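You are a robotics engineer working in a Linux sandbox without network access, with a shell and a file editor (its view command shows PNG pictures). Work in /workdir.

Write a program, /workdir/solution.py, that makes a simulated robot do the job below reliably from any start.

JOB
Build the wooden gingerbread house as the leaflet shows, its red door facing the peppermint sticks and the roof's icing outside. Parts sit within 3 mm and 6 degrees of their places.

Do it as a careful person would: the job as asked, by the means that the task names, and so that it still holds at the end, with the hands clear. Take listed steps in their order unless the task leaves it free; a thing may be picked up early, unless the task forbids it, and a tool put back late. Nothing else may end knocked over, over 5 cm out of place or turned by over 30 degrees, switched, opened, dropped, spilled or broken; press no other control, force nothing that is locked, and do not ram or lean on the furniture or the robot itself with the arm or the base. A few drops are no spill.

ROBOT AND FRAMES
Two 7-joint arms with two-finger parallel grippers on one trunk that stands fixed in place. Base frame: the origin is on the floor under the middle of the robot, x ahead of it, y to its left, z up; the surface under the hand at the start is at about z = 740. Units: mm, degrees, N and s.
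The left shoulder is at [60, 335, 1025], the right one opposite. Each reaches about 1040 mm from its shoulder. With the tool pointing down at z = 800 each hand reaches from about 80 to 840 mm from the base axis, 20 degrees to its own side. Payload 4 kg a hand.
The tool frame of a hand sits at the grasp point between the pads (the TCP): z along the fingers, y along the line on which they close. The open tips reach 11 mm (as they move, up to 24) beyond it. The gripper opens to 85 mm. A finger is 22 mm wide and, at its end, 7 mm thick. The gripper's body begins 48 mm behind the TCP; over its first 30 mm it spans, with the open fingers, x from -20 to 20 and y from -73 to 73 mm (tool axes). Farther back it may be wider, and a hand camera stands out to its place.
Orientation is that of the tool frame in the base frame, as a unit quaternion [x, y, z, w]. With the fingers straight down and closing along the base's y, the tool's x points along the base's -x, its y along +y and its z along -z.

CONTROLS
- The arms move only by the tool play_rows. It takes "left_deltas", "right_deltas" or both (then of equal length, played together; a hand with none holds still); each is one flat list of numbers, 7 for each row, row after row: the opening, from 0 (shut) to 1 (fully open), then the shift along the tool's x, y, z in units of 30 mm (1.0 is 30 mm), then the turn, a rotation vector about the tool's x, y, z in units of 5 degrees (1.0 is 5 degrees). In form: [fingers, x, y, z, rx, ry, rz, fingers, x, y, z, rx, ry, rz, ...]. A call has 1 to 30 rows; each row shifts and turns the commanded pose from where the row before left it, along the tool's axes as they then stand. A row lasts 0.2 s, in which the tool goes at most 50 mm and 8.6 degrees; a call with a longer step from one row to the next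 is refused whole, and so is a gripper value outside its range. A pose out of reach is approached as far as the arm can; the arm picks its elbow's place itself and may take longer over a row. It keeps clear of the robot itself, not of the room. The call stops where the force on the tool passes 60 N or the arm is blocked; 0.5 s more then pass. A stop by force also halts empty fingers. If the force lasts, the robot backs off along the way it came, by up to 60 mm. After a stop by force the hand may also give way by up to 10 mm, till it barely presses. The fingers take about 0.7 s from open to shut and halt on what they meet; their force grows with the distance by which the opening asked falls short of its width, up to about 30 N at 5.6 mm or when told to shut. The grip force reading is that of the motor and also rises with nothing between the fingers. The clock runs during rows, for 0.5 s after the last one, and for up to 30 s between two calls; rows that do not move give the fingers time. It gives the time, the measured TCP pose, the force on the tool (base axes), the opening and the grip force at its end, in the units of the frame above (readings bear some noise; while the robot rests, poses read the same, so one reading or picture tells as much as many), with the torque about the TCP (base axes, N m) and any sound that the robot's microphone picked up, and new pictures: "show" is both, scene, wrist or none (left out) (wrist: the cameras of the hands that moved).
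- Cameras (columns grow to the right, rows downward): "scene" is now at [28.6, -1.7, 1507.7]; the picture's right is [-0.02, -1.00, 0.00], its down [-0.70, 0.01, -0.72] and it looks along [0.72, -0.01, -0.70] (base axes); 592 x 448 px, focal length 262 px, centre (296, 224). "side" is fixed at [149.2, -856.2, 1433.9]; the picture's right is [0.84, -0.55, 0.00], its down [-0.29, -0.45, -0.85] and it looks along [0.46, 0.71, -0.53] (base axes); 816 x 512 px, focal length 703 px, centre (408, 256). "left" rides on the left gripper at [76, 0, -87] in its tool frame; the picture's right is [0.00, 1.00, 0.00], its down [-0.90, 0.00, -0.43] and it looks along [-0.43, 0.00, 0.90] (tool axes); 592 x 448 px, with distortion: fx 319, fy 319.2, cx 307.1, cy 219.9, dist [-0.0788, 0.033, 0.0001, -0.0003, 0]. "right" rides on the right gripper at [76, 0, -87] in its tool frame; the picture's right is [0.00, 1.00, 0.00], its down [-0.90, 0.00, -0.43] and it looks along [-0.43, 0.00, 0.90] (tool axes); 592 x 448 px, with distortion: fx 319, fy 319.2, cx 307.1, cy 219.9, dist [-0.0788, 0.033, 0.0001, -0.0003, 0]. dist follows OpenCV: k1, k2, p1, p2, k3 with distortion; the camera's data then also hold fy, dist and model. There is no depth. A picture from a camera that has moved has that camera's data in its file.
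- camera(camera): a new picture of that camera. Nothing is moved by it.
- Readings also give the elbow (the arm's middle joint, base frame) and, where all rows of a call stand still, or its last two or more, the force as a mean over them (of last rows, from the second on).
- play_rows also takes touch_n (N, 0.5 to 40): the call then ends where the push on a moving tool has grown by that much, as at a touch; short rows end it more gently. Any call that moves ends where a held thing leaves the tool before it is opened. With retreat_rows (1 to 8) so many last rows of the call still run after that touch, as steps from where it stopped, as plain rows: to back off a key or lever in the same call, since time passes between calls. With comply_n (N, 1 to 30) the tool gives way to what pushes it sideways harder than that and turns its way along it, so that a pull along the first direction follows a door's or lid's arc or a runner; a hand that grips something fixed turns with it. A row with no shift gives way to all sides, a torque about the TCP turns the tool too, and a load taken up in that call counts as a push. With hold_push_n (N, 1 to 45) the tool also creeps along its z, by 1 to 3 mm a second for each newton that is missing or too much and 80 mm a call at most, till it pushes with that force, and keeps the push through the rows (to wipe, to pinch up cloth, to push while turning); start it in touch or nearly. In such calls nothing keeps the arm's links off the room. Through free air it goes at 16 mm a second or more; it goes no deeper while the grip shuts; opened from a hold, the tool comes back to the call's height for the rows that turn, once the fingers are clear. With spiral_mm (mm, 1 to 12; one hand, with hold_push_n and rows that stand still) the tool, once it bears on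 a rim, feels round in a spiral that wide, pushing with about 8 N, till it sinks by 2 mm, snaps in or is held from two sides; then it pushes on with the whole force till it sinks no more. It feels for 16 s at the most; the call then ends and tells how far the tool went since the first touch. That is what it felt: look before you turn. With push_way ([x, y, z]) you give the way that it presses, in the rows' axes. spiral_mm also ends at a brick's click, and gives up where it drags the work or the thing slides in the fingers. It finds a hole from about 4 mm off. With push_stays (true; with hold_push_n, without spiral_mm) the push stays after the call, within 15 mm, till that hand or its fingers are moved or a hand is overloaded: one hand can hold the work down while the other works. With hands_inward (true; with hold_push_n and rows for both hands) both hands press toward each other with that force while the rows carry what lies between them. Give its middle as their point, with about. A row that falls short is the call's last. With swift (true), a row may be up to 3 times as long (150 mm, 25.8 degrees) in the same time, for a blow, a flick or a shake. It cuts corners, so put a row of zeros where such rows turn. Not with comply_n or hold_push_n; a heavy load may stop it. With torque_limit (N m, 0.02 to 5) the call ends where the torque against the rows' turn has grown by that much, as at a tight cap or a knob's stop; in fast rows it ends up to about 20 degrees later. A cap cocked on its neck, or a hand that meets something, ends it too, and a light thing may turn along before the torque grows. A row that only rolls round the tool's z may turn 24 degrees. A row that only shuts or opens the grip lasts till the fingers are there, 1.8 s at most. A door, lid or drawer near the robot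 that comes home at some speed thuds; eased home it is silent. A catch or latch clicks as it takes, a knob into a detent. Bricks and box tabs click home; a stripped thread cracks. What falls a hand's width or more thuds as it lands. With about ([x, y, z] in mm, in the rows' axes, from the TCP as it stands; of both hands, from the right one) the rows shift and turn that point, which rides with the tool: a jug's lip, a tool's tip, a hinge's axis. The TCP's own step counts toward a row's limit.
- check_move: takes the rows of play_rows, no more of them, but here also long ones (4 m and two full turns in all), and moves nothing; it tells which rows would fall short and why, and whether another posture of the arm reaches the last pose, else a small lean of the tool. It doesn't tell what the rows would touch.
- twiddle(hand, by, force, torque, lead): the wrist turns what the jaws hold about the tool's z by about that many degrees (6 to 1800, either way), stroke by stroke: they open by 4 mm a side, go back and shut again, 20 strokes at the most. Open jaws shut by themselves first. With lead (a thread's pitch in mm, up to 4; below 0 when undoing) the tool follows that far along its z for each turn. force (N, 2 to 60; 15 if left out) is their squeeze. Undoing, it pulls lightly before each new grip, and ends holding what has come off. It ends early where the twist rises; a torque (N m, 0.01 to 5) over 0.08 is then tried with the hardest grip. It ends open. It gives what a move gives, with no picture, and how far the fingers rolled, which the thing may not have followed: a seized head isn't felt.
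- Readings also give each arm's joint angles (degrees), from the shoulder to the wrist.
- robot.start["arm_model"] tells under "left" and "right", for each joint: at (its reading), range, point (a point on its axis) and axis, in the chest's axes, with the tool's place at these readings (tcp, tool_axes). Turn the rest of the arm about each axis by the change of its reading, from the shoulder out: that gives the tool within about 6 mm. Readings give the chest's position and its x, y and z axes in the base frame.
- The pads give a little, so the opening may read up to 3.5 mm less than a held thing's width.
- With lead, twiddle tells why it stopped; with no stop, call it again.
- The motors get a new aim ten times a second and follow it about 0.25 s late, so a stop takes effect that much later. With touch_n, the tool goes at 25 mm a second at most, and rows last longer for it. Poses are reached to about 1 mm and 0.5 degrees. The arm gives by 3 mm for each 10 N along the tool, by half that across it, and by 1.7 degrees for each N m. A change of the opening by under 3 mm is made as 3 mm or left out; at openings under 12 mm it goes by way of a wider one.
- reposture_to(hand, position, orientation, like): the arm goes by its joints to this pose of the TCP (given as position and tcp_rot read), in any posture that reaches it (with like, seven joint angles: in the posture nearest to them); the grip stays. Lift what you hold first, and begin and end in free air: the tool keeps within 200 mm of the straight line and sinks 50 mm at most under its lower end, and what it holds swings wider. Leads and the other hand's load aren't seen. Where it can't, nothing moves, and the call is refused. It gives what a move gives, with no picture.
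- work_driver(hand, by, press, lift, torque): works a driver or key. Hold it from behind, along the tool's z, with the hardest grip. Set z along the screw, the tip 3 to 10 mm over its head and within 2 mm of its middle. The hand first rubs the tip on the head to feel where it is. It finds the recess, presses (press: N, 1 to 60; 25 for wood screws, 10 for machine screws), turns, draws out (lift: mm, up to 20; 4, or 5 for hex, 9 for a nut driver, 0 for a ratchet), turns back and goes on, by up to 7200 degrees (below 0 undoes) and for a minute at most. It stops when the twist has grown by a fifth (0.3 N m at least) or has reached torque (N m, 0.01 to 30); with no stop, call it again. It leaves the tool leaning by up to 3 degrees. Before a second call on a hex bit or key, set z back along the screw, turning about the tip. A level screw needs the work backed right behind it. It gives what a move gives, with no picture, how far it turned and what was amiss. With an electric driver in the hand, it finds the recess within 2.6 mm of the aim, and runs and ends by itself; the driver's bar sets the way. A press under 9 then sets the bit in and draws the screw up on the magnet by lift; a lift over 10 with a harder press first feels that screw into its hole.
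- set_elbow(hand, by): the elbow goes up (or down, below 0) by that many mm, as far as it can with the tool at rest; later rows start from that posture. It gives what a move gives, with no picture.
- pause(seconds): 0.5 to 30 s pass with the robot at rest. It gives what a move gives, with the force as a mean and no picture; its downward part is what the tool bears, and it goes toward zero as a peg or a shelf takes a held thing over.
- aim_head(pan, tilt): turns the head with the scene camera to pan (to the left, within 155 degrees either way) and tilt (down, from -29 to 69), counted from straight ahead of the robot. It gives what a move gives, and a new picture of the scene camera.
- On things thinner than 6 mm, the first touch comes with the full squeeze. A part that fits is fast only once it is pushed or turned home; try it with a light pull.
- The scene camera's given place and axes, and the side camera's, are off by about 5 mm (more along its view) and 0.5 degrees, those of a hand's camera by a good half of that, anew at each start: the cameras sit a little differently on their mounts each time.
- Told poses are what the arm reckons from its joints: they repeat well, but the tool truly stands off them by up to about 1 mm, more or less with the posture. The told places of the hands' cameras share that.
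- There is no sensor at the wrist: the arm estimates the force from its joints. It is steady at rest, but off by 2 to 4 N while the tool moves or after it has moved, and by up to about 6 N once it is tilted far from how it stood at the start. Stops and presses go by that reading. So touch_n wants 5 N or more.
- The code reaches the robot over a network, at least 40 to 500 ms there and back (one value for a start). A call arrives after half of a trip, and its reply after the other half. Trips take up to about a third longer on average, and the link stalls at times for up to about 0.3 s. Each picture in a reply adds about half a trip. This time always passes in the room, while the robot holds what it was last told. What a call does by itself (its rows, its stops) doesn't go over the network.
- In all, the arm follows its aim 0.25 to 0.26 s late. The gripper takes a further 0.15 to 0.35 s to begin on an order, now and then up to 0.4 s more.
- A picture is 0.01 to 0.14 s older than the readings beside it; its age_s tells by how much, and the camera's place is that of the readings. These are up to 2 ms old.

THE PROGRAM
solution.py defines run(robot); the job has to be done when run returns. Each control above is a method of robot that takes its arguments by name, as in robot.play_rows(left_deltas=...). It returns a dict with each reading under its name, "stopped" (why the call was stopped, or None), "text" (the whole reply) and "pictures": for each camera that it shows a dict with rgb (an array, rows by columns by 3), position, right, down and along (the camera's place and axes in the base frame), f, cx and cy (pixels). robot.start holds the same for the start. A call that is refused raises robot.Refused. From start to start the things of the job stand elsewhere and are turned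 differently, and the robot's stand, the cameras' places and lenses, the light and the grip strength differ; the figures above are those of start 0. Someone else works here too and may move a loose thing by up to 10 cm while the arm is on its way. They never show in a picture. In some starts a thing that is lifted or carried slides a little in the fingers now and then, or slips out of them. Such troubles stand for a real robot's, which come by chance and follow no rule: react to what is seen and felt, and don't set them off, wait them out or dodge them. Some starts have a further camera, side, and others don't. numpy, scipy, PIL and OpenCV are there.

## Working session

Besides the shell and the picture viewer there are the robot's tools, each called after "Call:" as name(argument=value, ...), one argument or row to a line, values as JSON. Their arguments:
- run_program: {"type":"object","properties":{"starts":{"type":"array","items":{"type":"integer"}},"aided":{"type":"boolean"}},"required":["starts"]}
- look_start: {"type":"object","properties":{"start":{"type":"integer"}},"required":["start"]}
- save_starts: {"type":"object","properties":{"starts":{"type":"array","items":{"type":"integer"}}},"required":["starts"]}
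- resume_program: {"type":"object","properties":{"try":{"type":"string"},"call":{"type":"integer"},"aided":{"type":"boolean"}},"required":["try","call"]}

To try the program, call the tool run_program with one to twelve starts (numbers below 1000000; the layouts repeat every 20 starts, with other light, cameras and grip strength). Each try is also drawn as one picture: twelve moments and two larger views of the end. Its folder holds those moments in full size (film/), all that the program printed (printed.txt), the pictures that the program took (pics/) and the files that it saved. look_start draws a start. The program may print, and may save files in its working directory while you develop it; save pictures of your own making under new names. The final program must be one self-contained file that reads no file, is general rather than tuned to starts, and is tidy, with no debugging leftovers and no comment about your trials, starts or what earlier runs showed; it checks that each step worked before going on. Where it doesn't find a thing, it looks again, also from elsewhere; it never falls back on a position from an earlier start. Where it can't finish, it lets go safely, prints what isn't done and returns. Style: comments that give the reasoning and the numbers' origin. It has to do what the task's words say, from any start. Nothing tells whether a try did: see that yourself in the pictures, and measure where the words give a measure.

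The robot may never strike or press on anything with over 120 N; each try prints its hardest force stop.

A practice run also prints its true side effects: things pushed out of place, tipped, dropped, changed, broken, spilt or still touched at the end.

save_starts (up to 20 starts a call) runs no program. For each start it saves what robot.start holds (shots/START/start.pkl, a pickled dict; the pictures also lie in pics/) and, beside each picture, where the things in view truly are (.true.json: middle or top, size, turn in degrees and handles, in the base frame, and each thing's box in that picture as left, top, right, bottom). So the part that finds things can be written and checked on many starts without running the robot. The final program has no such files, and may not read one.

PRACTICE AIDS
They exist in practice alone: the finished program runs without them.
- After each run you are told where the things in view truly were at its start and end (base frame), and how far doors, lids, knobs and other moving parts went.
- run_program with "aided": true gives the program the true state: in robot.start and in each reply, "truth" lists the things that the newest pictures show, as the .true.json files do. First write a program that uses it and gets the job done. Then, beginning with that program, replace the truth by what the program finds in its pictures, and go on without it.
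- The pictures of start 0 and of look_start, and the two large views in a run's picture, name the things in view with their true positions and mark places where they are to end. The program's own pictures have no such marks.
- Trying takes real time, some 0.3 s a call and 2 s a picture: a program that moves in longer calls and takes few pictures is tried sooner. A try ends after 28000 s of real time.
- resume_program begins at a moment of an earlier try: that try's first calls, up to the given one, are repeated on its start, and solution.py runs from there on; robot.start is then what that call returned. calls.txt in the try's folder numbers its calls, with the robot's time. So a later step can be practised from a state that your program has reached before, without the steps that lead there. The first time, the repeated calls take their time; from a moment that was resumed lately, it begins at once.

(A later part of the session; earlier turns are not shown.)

```bash
cd /workdir; ls; ls src dev keep; wc -l src/*.py; md5sum solution.py keep/*.py
```

```text
__pycache__
dev
keep
pics
runs
shots
solution.py
src
start0
v
dev:
P.json
base.py
both.sh
cal.py
dbg.py
drop.py
drop2.py
e1.py
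e2.py
e3.py
e4.py
e5.py
e6.py
e7.py
ed.py
found.pkl
hyb.py
last.py
lds.py
lg.sh
lib.py
logm.py
mid.py
mid2.py
mk.sh
mkhold.py
mkload.py
mkload2.py
mksmp.py
mont.py
mounts.pkl
old_e_arm.py
pv.py
r1.py
r2.py
rec.py
replay.py
shapes.py
smp.py
smp2.py
t1.py
t10.py
t11.py
t12.py
t13.py
t14.py
t15.py
t16.py
t17.py
t18.py
t19.py
t2.py
t20.py
t21.py
t22.py
t23.py
t24.py
t25.py
t26.py
t27.py
t28.py
t29.py
t3.py
t30.py
t31.py
t32.py
t33.py
t34.py
t35.py
t36.py
t37.py
t38.py
t39.py
t4.py
t40.py
t41.py
t42.py
t43.py
t44.py
t45.py
t46.py
t47.py
t48.py
t49.py
t5.py
t50.py
t51.py
t52.py
t53.py
t54.py
t55.py
t56.py
t57.py
t58.py
t59.py
t6.py
t60.py
t61.py
t7.py
t8.py
t9.py
tr.py
vis.py
x1.py
x2.py

keep:
solution_022.py
solution_036.py
src_022
src_036

src:
a_geom.py
b_models.py
c_vision.py
d_kit.py
e_arm.py
f_job.py
g_job.py
    79 src/a_geom.py
   346 src/b_models.py
   387 src/c_vision.py
   190 src/d_kit.py
   199 src/e_arm.py
   334 src/f_job.py
   537 src/g_job.py
  2072 total
3963bff48708e29965014ecce4e465da  solution.py
31be862ff3eb4ff813449b55d061383d  keep/solution_022.py
52dc7457145e8378a10f53b6e2c9563b  keep/solution_036.py
```

```bash
cd /workdir; cat src/e_arm.py
```

```text
# ---------------------------------------------------------------- moving

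class Trouble(Exception):
    """A step didn't go as planned; the caller looks again and decides what to do."""


class Shortfall(Trouble):
    """From its present posture the arm can't get to its aim."""


class Failure(Exception):
    """The job can't be finished."""


def hand_pose(position, yaw, lean=(0, 0)):
    """Fingers down, turned by `yaw` about the vertical, then leaned by a level rotation vector."""
    return pose(position) @ turn(*lean) @ turn(z=yaw) @ FINGERS_DOWN


class Arm:
    """One arm with its gripper and its camera."""

    # A posture well inside all joint ranges, elbow up and outward (the two arms read alike
    # in mirrored postures). With the elbow straight up the arm may flip over at its shoulder.
    POSTURE = [-15.0, 38.0, -55.0, 95.0, 32.0, 65.0, 55.0]
    # The camera in the tool's frame, as the robot's description gives it.
    CAMERA = shift(76.2, 0, -86.9) @ turn(y=-25.45) @ turn(z=90)

    def __init__(self, robot, name):
        self.robot, self.name = robot, name
        self.side = 1 if name == 'left' else -1
        self.hand = Body('hand', gripper(85), np.eye(4))
        # Corrections: of the arm's base, of the camera's mount and colours, and of the tool's told position.
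        self.world, self.mount, self.white, self.offset = np.eye(4), np.eye(4), vec(200, 200, 200), np.zeros(3)
        self.load = self.grasp = None
        self.is_wound_up = True     # its joints may be far from POSTURE
        self.backdrop = None        # what the elbow has to keep off
        self.model = robot.start['arm_model'][name]
        self.chest = pose(robot.start['chest position'], np.transpose(robot.start['chest axes']))
        self.read(robot.start)
        self.opening = self.width

    @property
    def at(self):
        return self.hand.local

    def read(self, reply):
        self.width = reply[self.name + '_grip_width']
        self.joints = np.array(reply[self.name + '_joint angles'])
        self.hand.local = self.world @ pose(self.offset + reply[self.name + '_position'],
                                            Rotation.from_quat(reply[self.name + '_tcp_rot']).as_matrix())
        self.hand.shape = gripper(int(np.clip(round(self.width), 0, 85)))
        if self.load and self.width < self.grasp.width - 4:      # the pads give by up to 3.5 mm
            part, self.load = self.load, None
            part.put(part.pose, None)
            part.state = 'lost'
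            raise Trouble('the %s slipped out of the fingers' % part.name)
        return reply

    def steps(self, waypoints, step, swing):
        """Poses along straight lines through the waypoints, at most `step` mm and `swing` degrees apart."""
        poses = [self.at]
        for goal in waypoints:
            way, about = goal[:3, 3] - poses[-1][:3, 3], pose_step(inverse(poses[-1]) @ goal)[3:]
            count = int(max(1, np.ceil(np.linalg.norm(way) / step), np.ceil(np.linalg.norm(about) / swing)))
            poses += [pose(share * way) @ poses[-1] @ turn(*share * about) for share in np.arange(1, count + 1) / count]
        return poses[1:]

    def deltas(self, poses):
        """One row to each pose. They count from the measured pose, which makes up for what the tool lags behind."""
        steps = (pose_step(inverse(A) @ B) for A, B in zip([self.at, *poses], poses))
        return {self.name + '_deltas': [float(value) for step in steps
                                        for value in (min(1, self.opening / 85), *step[:3] / 30, *step[3:] / 5)]}

    def can_follow(self, waypoints, then=()):
        poses = self.steps([*waypoints[::-(len(waypoints) // 12 + 1)][::-1], *then], 400, 80)
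        return 'would fall short' not in self.robot.check_move(**self.deltas(poses[:30]))['text']

    def linkage(self, joints):
        """At these joint angles: a point on each joint's axis, the axes, and the tool's pose."""
        T, points, axes = self.chest, [], []
        for point, axis, angle in zip(vec(*self.model['point']), vec(*self.model['axis']), joints - self.model['at']):
            points.append(apply(T, point))
            axes.append(T[:3, :3] @ axis)
            T = T @ pose(point) @ turn(*axis * angle) @ pose(-point)
        return np.array(points), np.array(axes), T @ pose(self.model['tcp'], np.transpose(self.model['tool_axes']))

    def elbow_gaps(self, poses):
        """How far the elbow is from the backdrop, now and at each pose. The arm turns its joints
        as little as it can, so a pseudo-inverse foretells the elbow's place to a few mm. To keep
        a joint from passing its end, though, it swings the elbow, by up to 5 mm for each degree."""
        joints, (low, high) = self.joints, np.transpose(self.model['range'])
        points, axes, tool = self.linkage(joints)
        elbows, swings = [points[3]], [0]
        for goal in poses:
            for _ in range(2):
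                miss = pose_step(inverse(tool) @ goal).reshape(2, 3) @ tool[:3, :3].T
                rates = np.c_[np.radians(np.cross(axes, tool[:3, 3] - points)), axes].T
                joints = joints + np.clip(np.linalg.pinv(rates) @ miss.ravel(), -20, 20)
                points, axes, tool = self.linkage(joints)
            elbows.append(points[3])
            swings.append(5 * max(0, *joints - high, *low - joints))
        return self.backdrop.shape.heights(apply(inverse(self.backdrop.pose), elbows)) - swings

    def safe_stretch(self, poses):
        """As many of the poses as leave the elbow room; where there are none, the elbow is first swung up and in."""
        for _ in range(4):
            gaps = self.elbow_gaps(poses)
            # The elbow is 55 mm in radius; where it is too near already, it may at least go no nearer.
            tight = np.flatnonzero(gaps[1:] < min(90, gaps[0] - 3))
            if not len(tight) or tight[0] > 0:
                return poses[:tight[0]] if len(tight) else poses
            self.read(self.robot.set_elbow(hand=self.name, by=40))
        self.is_wound_up = True
        raise Shortfall('the %s elbow would meet the wall' % self.name)

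    def move(self, *waypoints, step=40.0, swing=7.5, touch=None):
        """Goes through the waypoints. With `touch` (N) it stops at a touch and then gives True."""
        poses, options = self.steps(waypoints, step, swing), dict(touch_n=touch) if touch else {}
        while poses:
            stretch = self.safe_stretch(poses[:30])
            stopped = self.read(self.robot.play_rows(**self.deltas(stretch), **options))['stopped']
            self.is_wound_up |= self.joints[1] < 12 or self.joints[5] < 0      # shoulder or wrist about to flip over
            if stopped and "row's line" in stopped:
                return True
            if stopped:
                raise Trouble(stopped)
            mm, degrees = apart(self.at, stretch[-1])
            if mm > 15 or degrees > 5:
                self.is_wound_up = True
                raise Shortfall('the %s hand fell short of its aim' % self.name)
            poses = poses[len(stretch):]
            poses[:1] = self.steps(poses[:1], step, swing)      # what it lags must not make the next row too long
        return False

    def grip(self, opening):
        self.opening = opening
        self.move(self.at)

    def reposture(self, goal):
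        self.read(self.robot.reposture_to(hand=self.name, position=goal[:3, 3].tolist(), like=self.POSTURE,
                                          orientation=Rotation.from_matrix(goal[:3, :3]).as_quat().tolist()))
        self.is_wound_up = False

    def look(self):
        """A picture, once the arm has stopped creeping. The camera's told pose repeats to 0.1 mm
        in any posture and the tool's only to 1 mm, so the tool's pose is taken from the camera's."""
        self.read(self.robot.pause(seconds=0.5))
        view = View(self.robot.camera(camera=self.name)['pictures'][self.name], self.mount, self.white, self.world)
        tool = view.told @ inverse(self.CAMERA)
        self.offset = self.offset + tool[:3, 3] - self.at[:3, 3]
        self.hand.local = tool
        return view

    def yaw_and_lean(self, T):
        """The arguments of hand_pose for T. The last joint can't pass its stop, which it meets when the
        hand is turned some 35 degrees inward from yaw 0, so yaw counts on from there."""
        axis = np.cross(-UP, T[:3, 2])
        lean = unit(axis) * np.degrees(np.arctan2(np.linalg.norm(axis), -T[2, 2]))
        level = turn(*-lean) @ T @ FINGERS_DOWN
        yaw = np.degrees(np.arctan2(level[1, 0], level[0, 0]))
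        return self.side * ((self.side * yaw + 40) % 360 - 40), lean[:2]

    def outward_yaw(self, T):
        """The yaw toward the arm's own side; at 90 the last joint is at ease and the camera on the outside."""
        return self.side * self.yaw_and_lean(T)[0]

    def between(self, A, B, mm=400, degrees=30):
        """Poses from A to B, at most so far apart, that turn the way which the last joint allows."""
        (yaw_a, lean_a), (yaw_b, lean_b) = self.yaw_and_lean(A), self.yaw_and_lean(B)
        way = B[:3, 3] - A[:3, 3]
        count = int(max(np.linalg.norm(way) / mm, np.linalg.norm([yaw_b - yaw_a, *(lean_b - lean_a)]) / degrees)) + 1
        return [hand_pose(A[:3, 3] + s * way, yaw_a + s * (yaw_b - yaw_a), lean_a + s * (lean_b - lean_a))
                for s in np.arange(count + 1) / count]


def calibrate(arm, base, sightings):
    """Finds how a hand's camera sits on its mount, and with that where the base is.

    The base stands level and still while the hand turns and leans over it. A sighting is a view,
    the base's pose as fitted to that view alone, and the fit's information.
    """
    start = base.pose
    unseen = np.diag([0.15 ** 2] * 3 + [0.04 ** 2] * 3)     # scatter of the told camera poses

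    def misses(x):
        out = [x[:3] / 4, x[3:6] / 0.4, pose_step(start @ step_pose(x[6:]))[3:5] / 0.02]
        for view, seen, information in sightings:
            expected = view.pose @ inverse(view.told @ step_pose(x[:6])) @ start @ step_pose(x[6:])
            root = np.linalg.cholesky(np.linalg.inv(information + np.eye(6) * 1e-3) + unseen)
            out.append(np.linalg.solve(root, pose_step(inverse(seen) @ expected)))
        return np.concatenate(out)

    x = least_squares(misses, np.zeros(12), loss='soft_l1').x
    arm.mount = step_pose(x[:6])
    base.put(start @ step_pose(x[6:]), None)
    return abs(misses(x)[8:]).max()
```

```bash
cd /workdir; cp keep/solution_036.py solution.py; cat src/f_job.py
```

```text
# ---------------------------------------------------------------- the bench

GOOD_MATCH = 0.6    # share of edges found: 0.7 to 0.95 where a body is, under 0.4 where it isn't
ROOM = 22.0         # kept free around what is carried; it may have slid 18 mm down the fingers


def lifted(T, height):
    return shift(z=height) @ T


class Bench:
    """The two arms and the kit: getting about without touching anything, and keeping track of things."""

    def __init__(self, robot):
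        self.robot = robot
        self.left, self.right = self.arms = [Arm(robot, name) for name in ('left', 'right')]
        self.kit = Kit(shift(500, 0, BASE_Z))
        self.random = np.random.default_rng(0)

    def other(self, arm):
        return self.right if arm is self.left else self.left

    def arm_for(self, point):
        """The arm on this point's side, at ease, once the other is out of its way."""
        arm = self.left if point[1] > self.kit.board.pose[1, 3] else self.right
        self.park(self.other(arm))
        if arm.is_wound_up:
            self.park(arm)
        return arm

    # ------------------------------------------------------------ getting about

    def gap(self, arm, tool, limit, opening, apart_from=()):
        """How near the hand would come to anything but its load, with the tool at this pose."""
        others = [b for b in (*self.kit.bodies, self.other(arm).hand) if b not in (arm.load, *apart_from)]
        limit = clearance(gripper(round(opening)), tool, others, limit)
        # The house stands only by its own weight, and the lightest brush would put it out of true.
        house = [b for b in others if b.parent is self.kit.base]
        return clearance(knuckles(round(opening)), tool, house, limit + 6) - 6

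    def open_above(self, arm, tool, room, opening):
        """Whether the hand has this much room at this pose, and on its way down to it."""
        return all(self.gap(arm, lifted(tool, height), room, opening) >= room for height in (0, 25, 50, 90, 140))

    def relief(self):
        """A map of the heights that a hand has to stay above, in cells of 4 mm; gives its look-up and its top."""
        corner = self.kit.base.pose[:2, 3] - 800

        def cells(points):
            return tuple(np.clip((points[:, :2] - corner) / 4, 0, 399).astype(int).T)

        heights = np.full((400, 400), self.kit.base.pose[2, 3], np.float32)
        for part in self.kit.parts:
            if part.state not in ('held', 'lost'):
                points = apply(part.pose, np.vstack([part.shape.frame, part.shape.skin[0]]))
                np.maximum.at(heights, cells(points), points[:, 2])
        heights = cv2.dilate(heights, cv2.getStructuringElement(cv2.MORPH_ELLIPSE, (9, 9)))
        return lambda points: heights[cells(points)] + ROOM, heights.max() + ROOM

    def step_clear(self, arm):
        """Steps aside if the hand or its load would come near something on its way up, such as a gable's hook."""
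        others = [body for body in self.kit.bodies if body is not arm.load]

        def room(aside):
            ways = [aside / 2 + 5 * UP, *(aside + height * UP for height in range(10, 150, 10))]
            gap = min(self.gap(arm, pose(way) @ arm.at, 10, arm.width) for way in ways)
            if arm.load:
                gap = min(clearance(arm.load.shape, pose(way) @ arm.load.pose, others, gap) for way in ways)
            return gap

        if room(np.zeros(3)) < 5:
            asides = [vec(x, y, 0) for length in (15, 35, 60) for x, y in circle(0, 0, length, 8)]
            aside = max([np.zeros(3), *asides], key=lambda aside: room(aside) - np.linalg.norm(aside) / 20)
            arm.move(pose(aside + 10 * UP) @ arm.at, step=7)

    def routes(self, arm, goal):
        """Ways to the goal, the best first: straight up, across, and straight down.

        An empty hand crosses above everything. A part is carried as low as there is room, in a bow
        round what stands in the way, so that it has not far to fall if it slips.
        """
        relief, top = self.relief()
        outline = gripper(round(max(arm.opening, arm.width))).frame
        if arm.load:
            outline = np.vstack([outline, apply(arm.load.local, arm.load.shape.frame)])
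        line = arm.between(arm.at, goal, 25, 7.5) if arm.load else arm.between(arm.at, goal)
        across = np.cross(UP, goal[:3, 3] - arm.at[:3, 3])
        rated = []
        for bow in (0, 0.15, -0.15, 0.3, -0.3) if arm.load else (0,):
            poses = [pose(across * bow * np.sin(np.pi * s)) @ T for s, T in zip(np.linspace(0, 1, len(line)), line)]
            needs = vec(*(T[2, 3] + ((relief(p) if arm.load else top) - p[:, 2]).max()
                          for T in poses for p in [apply(T, outline)]))
            needs = np.max([needs, np.r_[arm.at[2, 3], needs[:-1]], np.r_[needs[1:], goal[2, 3]]], axis=0)
            heights = np.minimum(np.maximum.accumulate(needs), np.maximum.accumulate(needs[::-1])[::-1])
            # It stays over the board, well away from the table's edge and the leaflet.
            astray = max(abs(apply(inverse(self.kit.board.pose), T[:3, 3])[0]) for T in poses) - 125
            rated.append((-heights.mean() - 30 * abs(bow) - 3 * max(astray, 0),
                          [lifted(T, height - T[2, 3]) for T, height in zip(poses, heights)] + [goal]))
        return ranked(rated)

    def try_travel(self, arm, goal, stay_high=False, then=()):
        """Goes to the goal, or to above it, if the arm can get there and on through the poses `then`."""
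        self.step_clear(arm)
        other = self.other(arm)
        obstacles = [body for body in (other.hand, other.load, self.kit.backdrop) if body]
        hand = gripper(round(max(arm.opening, arm.width)))
        least = min(12, clearance(hand, arm.at, obstacles, 13) - 1)
        for waypoints in self.routes(arm, goal):
            if (all(clearance(hand, T, obstacles, 12) >= least for T in arm.steps(waypoints, 50, 20))
                    and arm.can_follow(waypoints, then)):
                # A part that slips from a slow hand doesn't roll far.
                arm.move(*waypoints[:-1] if stay_high else waypoints, step=22 if arm.load else 40)
                return True
        return False

    def travel(self, arm, goal, stay_high=False):
        """Like try_travel, but if need be it starts afresh from the easy posture."""
        if not self.try_travel(arm, goal, stay_high):
            arm.is_wound_up = True
            self.park(arm)
            if not self.try_travel(arm, goal, stay_high):
                raise Trouble('the %s hand cannot get there' % arm.name)

    def park(self, arm):
        """Beside the base, higher than any part, where neither the other arm nor the head's view is hindered.

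        Over many moves the joints drift from their easy posture; here they are brought back to it.
        """
        rest = self.kit.board.pose @ hand_pose((20, arm.side * 310, 260), arm.side * 90)
        with contextlib.suppress(Shortfall):
            if apart(arm.at, rest)[0] > 10:
                self.try_travel(arm, rest)
        if apart(arm.at, rest)[0] > 10:
            arm.is_wound_up = True
            with contextlib.suppress(Shortfall):
                arm.move(lifted(arm.at, max(0, rest[2, 3] + 40 - arm.at[2, 3])))
            if arm.at[2, 3] < self.relief()[1] + 20:
                arm.read(self.robot.set_elbow(hand=arm.name, by=60))
                raise Trouble('the %s hand cannot rise clear of the parts' % arm.name)
        if arm.is_wound_up:
            with contextlib.suppress(self.robot.Refused):       # with a load it may find no way
                arm.reposture(rest)
        if apart(arm.at, rest)[0] > 10:
            raise Trouble('the %s hand cannot get out of the way' % arm.name)

    # ------------------------------------------------------------ looking

    def look(self, arm):
        view = arm.look()
        view.hands = [Body('hand', each.hand.shape, each.at) for each in self.arms]
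        return view

    def look_from(self, arm, yaw, target, distances, part=None):
        """A view of the target from one side, as close and as low as there is room; None if there is none."""
        arm.opening = 85
        obstacles = [b for b in (*self.kit.bodies, self.other(arm).hand) if b is not part]
        for distance, lean in itertools.product(distances, (20, 0)):
            tool = hand_pose((0, 0, 0), yaw) @ turn(y=-lean)
            tool = pose(target - apply(tool @ Arm.CAMERA, (0, 0, distance))) @ tool
            sight = np.linspace(apply(tool, Arm.CAMERA[:3, 3]), target, 100)[:-8]
            if part and any(b.shape.gap(apply(inverse(b.pose), sight), 1) < 0 for b in obstacles):
                continue
            if self.open_above(arm, tool, 25, 85) and self.try_travel(arm, tool):
                return self.look(arm)
        return None

    def look_round(self, arm, target, distances, part=None, count=3):
        """Views of the target from `count` sides, if there are so many; with a part, from sides that don't hide it."""
        yaws = [arm.side * yaw for yaw in (0, 90, 180, 270)]
        if arm.outward_yaw(arm.at) > 135:
            yaws[:3] = yaws[2::-1]
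        views = (self.look_from(arm, yaw, target, distances, part) for yaw in yaws)
        views = list(itertools.islice(filter(None, views), count))
        if not views:
            arm.is_wound_up = True
            raise Trouble('the %s hand finds nowhere to look from' % arm.name)
        return views

    # ------------------------------------------------------------ finding the kit

    def lay_out(self, where):
        """Sets the model of the kit up round a base at this pose."""
        self.kit = Kit(where)
        for arm in self.arms:
            arm.backdrop = self.kit.backdrop

    def find_base(self, pictures):
        """Finds the base, to some 20 mm, in the first of these pictures that shows it."""
        for picture in pictures.values():
            view, base = View(picture), Body('snow base', self.kit.base.shape, shift(500, 0, BASE_Z))
            view.hands = [arm.hand for arm in self.arms]
            sweep(view, base, [], 300, range(-40, 41, 20), 20)
            if sweep(view, base, [], 24, range(-15, 16, 3), 4) > 0.8:
                return self.lay_out(base.pose)
        raise Trouble('the snow base is not to be seen')

    def calibrate(self, arm, agreed=None):
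        """Shows the empty base to the hand's camera from four sides, one of them aslant."""
        base, sightings = self.kit.base, []
        arm.opening = 50
        for yaw, lean, height in ((90, -30, 80), (180, 0, 100), (90, 0, 100), (0, 0, 100)):
            self.travel(arm, base.pose @ hand_pose((0, 0, height), arm.side * yaw, (arm.side * lean, 0)) @ shift(20))
            view = self.look(arm)
            level = base.pose
            fit = self.follow(base, view, tilt=0.5)
            sightings.append((view, base.pose, fit.information))
            # A ring on the base's white top gives the camera's colour cast.
            white_ring = apply(base.pose, np.insert(circle(0, 0, 65), 2, 0, 1))
            snow = np.median(view.sample(view.project(white_ring), view.raw), 0)
            base.put(pose(base.pose[:3, 3], level[:3, :3]), None)
        if calibrate(arm, base, sightings) > 6:
            raise Trouble('the snow base was moved while the %s camera was looking at it' % arm.name)
        arm.white = 200 * snow / snow.mean()
        # The two arms' told poses differ by a few mm; the second is made to agree with the first.
        if agreed is not None and apart(agreed, base.pose)[0] < 6:
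            arm.world = agreed @ inverse(base.pose)
            base.put(agreed, None)

    def follow(self, holder, view, tilt=0.01):
        """Corrects the pose of the base or a block, which stay level, from a hand's view; gives the fit.

        A pose that is off along one axis still explains the edges that run that way. So unless
        a fit is plainly right, the holder is also sought nearby and far off, and the best fit counts.
        """
        before, parts, rated = holder.pose, self.kit.on(holder), []
        # The white base is plain to see by itself, whatever has befallen the house; a block is told by its parts too.
        riders = [] if holder is self.kit.base else parts

        def fitted(riders):
            fit = Fit(holder, [view], self.kit.bodies, (4, 4, 3, tilt, tilt, 2), riders=riders, reaches=(12, 6, 3))
            return fit if fit.count > 60 else None

        for sweeps in ([], [(24, range(-6, 7, 3), 4)], [(120, range(-30, 31, 10), 12), (16, range(-8, 9, 2), 4)]):
            holder.put(before, None)
            for span, turns, step in sweeps:
                sweep(view, holder, parts, span, turns, step)
            if fit := fitted(riders):
                if fit.match > 0.78:
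                    return fit
                rated.append((fit.match, (fit, holder.pose)))
        for fit, T in ranked(rated)[:1]:
            holder.put(T, None)
            # A move takes more proof than a stay. Where a part has left its hole, the bare block still fits.
            if fit.match > (0.5 if apart(before, T)[0] < 3 else 0.68) or (fit := fitted([])) and fit.match > 0.7:
                return fit
        holder.put(before, None)
        raise Trouble('the %s is not where it was' % holder.name)

    def go_over(self, arm, holder, goal):
        """Travels to above goal() and looks, till the holder has stayed where it was expected."""
        for _ in range(4):
            self.travel(arm, goal(), stay_high=True)
            before, view = holder.pose, self.look(arm)
            try:
                self.follow(holder, view)
                if apart(before, holder.pose)[0] < 10:
                    return view
            except Trouble:     # from higher up, all the ground over which it can have moved is in view
                arm.move(lifted(arm.at, max(0, holder.pose[2, 3] + 320 - arm.at[2, 3])))
                self.follow(holder, self.look(arm))
        raise Trouble('the %s keeps moving' % holder.name)

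    # ------------------------------------------------------------ finding parts

    def pinpoint(self, part, views):
        """Corrects the pose of a part that is roughly known; gives whether the views show it."""
        before = part.pose
        fit = best_fit(part, views, self.kit.bodies, [before])
        if fit.match < 0.7 or part.state == 'loose':
            cells = apply(before, part.shape.middle) + np.mgrid[-40:41:4, -40:41:4, -40:41:4].reshape(3, -1).T
            fit = locate(part, views, self.kit.bodies, cells, [part.pose])
        # The fingers tell that a held part is there, and hide much of it.
        if fit.match > (0.3 if part.state == 'held' and part.off(before)[0] < 5 else 0.5) and fit.count > 30:
            return True
        part.put(before, part.parent)
        return False

    def close_views(self, arm, part):
        return self.look_round(arm, part.middle, (180, 230, 290, 350), part)

    def look_closely(self, part, views):
        """Pinpoints a part that is loose, or may be."""
        part.put(part.pose, None)
        part.state = 'loose'
        part.is_pinpointed = self.pinpoint(part, views)
        if not part.is_pinpointed:
            part.state = 'lost'
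        return part.is_pinpointed

    def find(self, part):
        """Searches for a part: round where it was last, then over the whole board and the table about it."""
        board = self.kit.board.pose
        last = np.r_[part.middle[:2], board[2, 3]]
        spots = [apply(board, (x, y, 0)) for x in (-40, 140) for y in (-480, -240, 0, 240, 480)]
        for spot in [last, *sorted(spots, key=lambda spot: np.linalg.norm(spot - last))]:
            arm = self.arm_for(spot)
            try:
                views = self.look_round(arm, spot, (340, 400))
            except Trouble:
                continue
            # The fall may have shifted the holder on which it landed.
            with contextlib.suppress(Trouble):
                self.follow(min(self.kit.holders, key=lambda holder: np.linalg.norm(holder.middle - spot)), views[0])
            cells = spot + np.mgrid[-200:201:5, -200:201:5, -12:150:5].reshape(3, -1).T
            for _ in range(3):
                fit = locate(part, views, self.kit.bodies, cells)
                seen = part.middle
                resting = -13 < clearance(part.shape, part.pose, self.kit.bodies, 12) < 12
                is_likely = fit.match > 0.4 and fit.count > 30 and resting
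                if is_likely and self.look_closely(part, self.close_views(self.arm_for(seen), part)):
                    return
                cells = cells[np.linalg.norm(cells - seen, axis=1) > part.shape.radius]
        raise Failure('the %s is nowhere on the table' % part.name)

    def seems_home(self, part, views):
        """Whether these views show a waiting or placed part in its hole, or too little of it to tell otherwise."""
        home = part.pose
        fit = Fit(part, views, self.kit.bodies, (1.5, 1.5, 1.5, 2, 2, 2), home @ pose(part.shape.middle))
        mm, degrees = part.off(home)
        part.put(home, part.parent)
        return fit.match > 0.55 and mm < 2.2 and degrees < 4 or fit.count < 12 * len(views)

    def verify(self, arm, part, views):
        """Whether a part is in its hole, by a close look if these views leave a doubt; if not, it is loose or lost."""
        if self.seems_home(part, views) or self.seems_home(part, views := self.close_views(arm, part)):
            return True
        holder, local, state, home = part.parent, part.local, part.state, part.pose
        seen = self.look_closely(part, views)
        mm, degrees = part.off(home)
        if seen and (mm < 2.6 and degrees < 5.2 or state == 'waiting' and mm < 7 and degrees < 8):
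            part.parent, part.local, part.state = holder, local, state
        return part.state == state
```

```bash
cd /workdir; sed -n 1,290p src/g_job.py
```

```text
# ---------------------------------------------------------------- the job

class Job(Bench):
    """Building the house, and putting right what goes wrong on the way."""

    # ------------------------------------------------------------ picking

    def take(self, arm, part, grasp):
        """Comes along the tool's axis to the grasp and shuts the fingers on the part; backs off if that fails."""
        goal = part.pose @ grasp.pose
        arm.move(goal @ shift(z=-45))
        touched = arm.move(goal @ shift(z=-10), step=5, touch=10) or arm.move(goal, step=4, touch=10)
        short = pose_step(inverse(arm.at) @ goal)
        if not touched or short[2] < 1.5:
            arm.grip(0)
            # The opening tells whether they hold it as planned; it reads up to 3.5 mm too little.
            if -3.5 < arm.width - grasp.width < 3:
                # The pads centre the part and square it up; along them it stays as it was.
                local = step_pose(short * (1, 0, 1, 0, 1, 0)) @ inverse(grasp.pose)
                part.parent, part.local, part.state = arm.hand, local, 'held'
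                arm.load, arm.grasp = part, grasp
                return
            arm.grip(grasp.opening)
        arm.move(goal @ shift(z=-50), step=10)
        raise Trouble('the fingers did not get hold of the %s' % part.name)

    def pick(self, part):
        """Draws a part out of its block."""
        arm = self.arm_for(part.middle)
        grasp = placing_grasps(part, arm.side)[0]
        arm.opening = grasp.opening
        view = self.go_over(arm, part.block, lambda: part.pose @ grasp.pose @ shift(z=-50))
        if not self.seems_home(part, [view]):
            if not self.verify(arm, part, [view]):
                return
            arm.opening = grasp.opening
            self.go_over(arm, part.block, lambda: part.pose @ grasp.pose @ shift(z=-50))
        self.take(arm, part, grasp)
        arm.move(lifted(arm.at, TAB + 8), step=7)

    def fitting_grasps(self, arm, part):
        """The grasps that a loose part's neighbours leave room for, each with a merit, the best first."""
        def room(tool, width):
            return self.gap(arm, part.pose @ tool, 2, width, [part])

        def lean(tool):
            return np.degrees(np.arccos(np.clip(-part.pose[2, :3] @ tool[:3, 2], -1, 1)))

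        def deepened(tool, width):
            for deeper in (tool @ shift(z=depth) for depth in (12, 8, 5, 3.5, 2.5, 1.5)):
                if room(deeper, width) > 0.3 and (area := hold(part, deeper, width)) > 20:
                    return deeper, area
            return tool, 0

        # A placing grasp spares the hand-over. Any other is the better the more of the pads bears on the
        # part, the nearer it is to the part's middle, and the more the fingers have left to open.
        rated = [(2.5 - abs(arm.outward_yaw(part.pose @ grasp.pose) - 90) / 900, grasp)
                 for grasp in placing_grasps(part, arm.side)
                 if lean(grasp.pose) < 55 and room(grasp.pose, grasp.width) > 1]
        for tool, width in shallow_grasps(part):
            if lean(tool) < 62 and room(tool, width) > 0.3:
                tool, area = deepened(tool, width)
                lever = np.linalg.norm(apply(tool, (0, 0, finger_tip(width))) - part.shape.middle)
                merit = min(area, 120) / 120 - lever / 200 + min(85 - width, 10) / 10
                rated += [(merit, Grasp(tool @ turn(z=roll), min(85, width + 18), width)) for roll in (0, 180) if area]
        return sorted(((merit - lean(grasp.pose) / 70, grasp) for merit, grasp in rated), key=lambda pair: -pair[0])

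    def loose_grasps(self, arm, part):
        """The grasps with which a loose part can be got at, lifted and then placed, the most promising first."""
        others, rated = [body for body in self.kit.bodies if body is not part], []
        for merit, grasp in self.fitting_grasps(arm, part):
            # There are hundreds much alike, so only the best 30 of each width are looked into.
            if sum(other.width == grasp.width for _, other in rated) >= 30:
                continue
            tool = part.pose @ grasp.pose
            # The fingers come as wide as there is room for; their tips may all but graze the ground.
            for opening in (grasp.opening, min(grasp.opening, grasp.width + 11), min(grasp.opening, grasp.width + 6)):
                spare = min(self.gap(arm, tool @ shift(z=-back), 5, opening, [part]) for back in (3, 12, 25, 50))
                if spare > 1.5 and clearance(gripper(round(opening)), tool, [part], 1) > 0.5:
                    break
            else:
                continue
            grasp = grasp._replace(opening=opening)
            snag = min(clearance(part.shape, pose(share * way_out(part, grasp)) @ part.pose, others, 0)
                       for share in (0.4, 0.7, 1))
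            if snag > -5 and self.open_above(arm, tool @ shift(z=-50), 6, opening):
                # The more room there is, also for the other hand to take it over, the better.
                # After a trouble chance has a say, so that the same grasp isn't tried over and over.
                merit += spare / 8 + min(opening - grasp.width, 14) / 20 + snag / 5
                merit += room_to_take_over(part, grasp, -arm.side) / 10 - abs(arm.outward_yaw(tool) - 90) / 600
                rated.append((merit + self.random.normal(0, 0.1 * part.troubles), grasp))
        return (grasp for grasp in ranked(rated)
                if grasp.for_placing or takeovers(part, grasp, -arm.side) or stopgaps(part, grasp, arm.side))

    def fetch(self, part):
        """Picks up a loose part, by whatever grasp fits it as it lies."""
        arm = self.arm_for(part.middle)
        part.is_pinpointed = False
        for grasp in itertools.islice(self.loose_grasps(arm, part), 12):
            arm.opening = grasp.opening
            if self.try_travel(arm, part.pose @ grasp.pose @ shift(z=-50), then=[part.pose @ grasp.pose]):
                break
        else:
            return self.drag(arm, part)
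        # From here the camera's errors weigh least; but a single view says little about depth.
        before, view = part.pose, self.look(arm)
        fit = Fit(part, [view], self.kit.bodies, (1.2, 1.2, 0.4, 0.3, 0.3, 0.6), pose(part.middle))
        if fit.count < 25 or fit.match < GOOD_MATCH:
            part.put(before, None)
            if fit.count >= 25 and fit.match < 0.3:
                raise Trouble('the %s no longer lies where it did' % part.name)
        self.take(arm, part, grasp)
        arm.move(pose(way_out(part, grasp)) @ arm.at, step=7)

    def poke(self, arm, part, point, normal, way):
        """Brings the shut fingertips against a part at this point of a face, then moves them by `way`."""
        arm.opening = 0
        corners = [(x, y, finger_tip(0)) for x in (-11, 11) for y in (-6.5, 6.5)]
        leans = [(0, 0), *circle(0, 0, 25, 8), *circle(0, 0, 45, 12), *circle(0, 0, 60, 12)]
        for lean, yaw in itertools.product(leans, (90, 0, 180)):
            tool = hand_pose((0, 0, 0), arm.side * yaw, lean)
            tips = apply(tool, corners)
            tool = pose(point - tips[tips @ normal < (tips @ normal).min() + 1].mean(0)) @ tool
            start = pose(10 * normal) @ tool
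            stroke_poses = (start @ shift(z=-25), start, tool, pose(way / 2) @ tool, pose(way) @ tool)
            if (clearance(gripper(0), start, [part], 8) > 7.5 and self.open_above(arm, start @ shift(z=-50), 6, 0)
                    and all(self.gap(arm, T, 3, 0, [part]) > 2.5 for T in stroke_poses)
                    and self.try_travel(arm, start @ shift(z=-50), then=[start])):
                arm.move(start, step=10)
                if normal[2] > 0.5:
                    # From the touch, each mm deeper makes some 3 N, with which friction takes the part along.
                    # A free part follows at 8 N; one that has stayed behind may be wedged and gets up to 20.
                    arm.move(pose(-4 * normal) @ tool, step=2, touch=5)
                    pressing = pose(-np.clip(1.5 + part.troubles, 2.5, 7) * normal) @ arm.at
                    arm.move(pressing, pose(way) @ pressing, step=3, touch=35)
                else:
                    arm.move(tool, pose(way) @ tool, step=3, touch=10)
                arm.move(pose(12 * normal) @ arm.at, pose(12 * normal) @ arm.at @ shift(z=-50), step=10)
                return True
        return False

    def drag_ways(self, arm, part):
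        """Free level ways for a loose part: first those at whose end a grasp fits, then those toward more room."""
        lying, others = part.pose, [body for body in self.kit.bodies if body is not part]
        standing = [body for body in others if isinstance(body, Part)]
        points = apply(lying, part.shape.skin[0][:400]) + 2 * UP

        def overlap(way):
            return sum((body.shape.heights(apply(inverse(body.pose), points + way)) < -1).mean() for body in others)

        def merit(way):
            off_board = max(0, abs(apply(inverse(self.kit.board.pose), part.middle + way)[0]) - 110)
            room = clearance(part.shape, pose(way) @ lying, standing, 40) - off_board
            return room / 12 - np.linalg.norm(way) / 150 + self.random.normal(0, 0.2 + 0.1 * part.troubles)

        ways = [self.kit.base.pose[:3, :2] @ way for length in (30, 60, 90, 120) for way in circle(0, 0, length, 12)]
        ways = ranked([(merit(way), way) for way in ways
                       if max(map(overlap, np.linspace(0, way, 12))) < overlap(0) + 0.02])
        for way in ways[:16]:
            part.put(pose(way) @ lying, None)
            fits = any(self.loose_grasps(arm, part))
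            part.put(lying, None)
            if fits:
                yield way
        yield from ways[:8]

    def drag(self, arm, part):
        """No grasp fits the part where it lies, so it is pushed by an edge, or else drawn by its top."""
        points, normals = apply(part.pose, part.shape.skin[0]), part.shape.skin[1] @ part.pose[:3, :3].T
        for way in self.drag_ways(arm, part):
            # The nearer the finger is to the line through the part's middle, the less the part turns.
            order = np.argsort(np.linalg.norm(np.cross(points - part.middle, unit(way)), axis=1))
            pushing = order[normals[order] @ unit(way) < -0.7]
            # A drawing finger slips ahead a little, so the top has to go on for 10 mm before it.
            goes_on = part.shape.heights(apply(inverse(part.pose), points + 10 * unit(way) - 3 * UP)) < 0
            drawing = order[(goes_on & (normals[:, 2] > 0.6))[order]]
            if any(self.poke(arm, part, points[k], normals[k], way) for k in (*pushing[:12:2], *drawing[:120:15])):
                part.put(pose(0.9 * way) @ part.pose, None)
                raise Trouble('the %s had to be moved clear' % part.name)
        raise Trouble('no finger gets at the %s' % part.name)

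    # ------------------------------------------------------------ from hand to hand

    def meetings(self, giver, grasp):
        """Poses of the held part at which the other hand can take it: the hands lean alike, each to its own side."""
        part = giver.load
        first, second = inverse(part.local), grasp.pose
        inward = unit(first[:3, 2] - second[:3, 2])
        down = first[:3, 2] + second[:3, 2] - 0.05 * first[:3, 0]
        down = unit(down - inward * (down @ inward))
        level = pose(rotation=[giver.side * np.cross(inward, down), -giver.side * inward, -down])
        level = level @ pose(-part.shape.middle)
        others, hand = [body for body in self.kit.bodies if body is not part], gripper(round(grasp.opening))
        shapes = ((part.shape, np.eye(4)), (giver.hand.shape, first), (hand, second), (hand, second @ shift(z=-90)))

        def free(T):
            return all(clearance(shape, lifted(T, height) @ local, others, 25) >= 25
                       for height in (0, 45, 90) for shape, local in shapes)

        # The part is held as low as may be, and over the board, in case it falls.
        swings = [(0, 0, 0), (0, -20, 0), (0, 0, 25), (0, 0, -25), (20, 0, 0), (-20, 0, 0)]
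        for swing in np.roll(swings, part.earlier_troubles - part.troubles, 0):     # after a trouble, another one first
            spots = (self.kit.board.pose @ shift(x, y, z) @ turn(*swing) @ level
                     for z in range(70, 330, 20) for y in (0, giver.side * 130, -giver.side * 130) for x in (-60, 30))
            yield from itertools.islice(filter(free, spots), 1)

    def hand_over(self, giver):
        """Passes the part to the other hand, which takes it for placing, or else so that it can pass it back."""
        part, taker = giver.load, self.other(giver)
        held = giver.grasp._replace(pose=inverse(part.local))
        for grasp in takeovers(part, held, taker.side)[:3] or stopgaps(part, held, giver.side):
            taker.opening = grasp.opening
            if any(taker.can_follow(taker.between(taker.at, T @ grasp.pose @ shift(z=-90)), [T @ grasp.pose])
                   and self.try_travel(giver, T @ inverse(part.local))
                   and self.try_travel(taker, part.pose @ grasp.pose @ shift(z=-90))
                   for T in self.meetings(giver, grasp)):
                break
        else:
            raise Trouble('the hands cannot meet to pass the %s' % part.name)

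        planned = part.pose @ grasp.pose

        def check_room():
            # The meeting place has 25 mm to spare round both hands, and no more.
            is_far = max(apart(planned, part.pose @ grasp.pose)) > 20
            if is_far or room_between(held._replace(pose=inverse(part.local)), grasp) < 2:
                raise Trouble('the %s has moved in the fingers' % part.name)

        try:
            views = [self.look(giver), self.look(taker)]
            if not self.pinpoint(part, views):
                raise Trouble('the %s is not seen in the fingers' % part.name)
            # It may have been found in another of its like turns.
            grasp = min((grasp._replace(pose=turn(z=yaw) @ grasp.pose) for yaw in part.turns),
                        key=lambda like: apart(part.pose @ like.pose, taker.at)[1])
            check_room()
            taker.move(part.pose @ grasp.pose @ shift(z=-45))
            views.append(self.look(taker))
            Fit(part, views, self.kit.bodies, (1, 1, 1, 1, 1, 1), part.pose @ pose(part.shape.middle))
            # The giver's views tell how the part is turned; where it is for the taker, the taker's own tell better.
            Fit(part, views[1:], self.kit.bodies, (1, 1, 0.5, 0.1, 0.1, 0.1), part.pose @ grasp.pose @ shift(z=15))
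            check_room()
            self.take(taker, part, grasp)
        except Trouble:
            taker.move(taker.at @ shift(z=-60))
            raise
        giver.load = None
        giver.grip(held.opening)
        giver.move(giver.at @ shift(z=-25), step=6)
        giver.move(giver.at @ shift(z=-50))
        self.measure_hold(taker, [self.look(giver), self.look(taker)])
        self.park(giver)

    def measure_hold(self, arm, views):
        """How the part sits in the fingers. It lies flat between the pads, so the views only have to tell the rest."""
        part, before = arm.load, arm.load.pose
        round_part = 1.5 if part.is_round else 0.2
        fit = Fit(part, views, self.kit.bodies, (0.6, 0.1, 1, round_part / 3, 1.5, round_part), arm.at @ shift(z=15))
        if fit.match < 0.5:
            part.put(before, arm.hand)

    # ------------------------------------------------------------ placing

    def look_at_load(self, arm):
        """Looks at the base and at how the part sits in the fingers; gives how far it has slid down.

        From the hand's camera a slide looks much like a shift sideways, and a turn of a degree
        is within the view's error; so the part counts as unmoved unless a move fits clearly better.
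        """
        part, view = arm.load, self.look(arm)
        held, rated = part.pose, []
        across = arm.at[:3, 1]
        down = unit(np.cross(np.cross(across, -UP), across))        # the steepest way along the pads
        frame = pose(apply(arm.at, (0, 0, 12)), np.c_[np.cross(across, down), across, down])
        moves = [(0, 0, 0.25), (0, 0, 1.5), *((0, slide, 1) for slide in (4, 8, 12, 16))]
        if part.kind == 'gable':        # it is held so deep that it can slide to the ground, which drags it aside
            moves += [(aside, ROOM - 1, 1) for aside in range(-21, 22, 7)]
        for aside, slide, swing in moves:
            part.put(pose(frame[:3, :3] @ (aside, 0, slide)) @ held, arm.hand)
            swing = 0.25 if part.kind == 'gumdrop' else swing       # it is too round to show a turn
            fit = Fit(part, [view], self.kit.bodies, (2 if aside else 0.3, 0.3, 2, 0.3, swing, 0.3), frame)
            needs_proof = slide > 0 or swing > 1 and abs(fit.step[4]) < 1.6
            # A plate's long edges fit at any slide; only its few cross edges pin that down, so they count extra.
            pinned = min(fit.information[2, 2], 20) / 100
            rated.append((fit.match + pinned - 0.08 * needs_proof, part.pose if fit.match > 0.5 else held))
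        seen = ranked(rated)[0]
        part.put(seen, arm.hand)
        before = self.kit.base.pose
```

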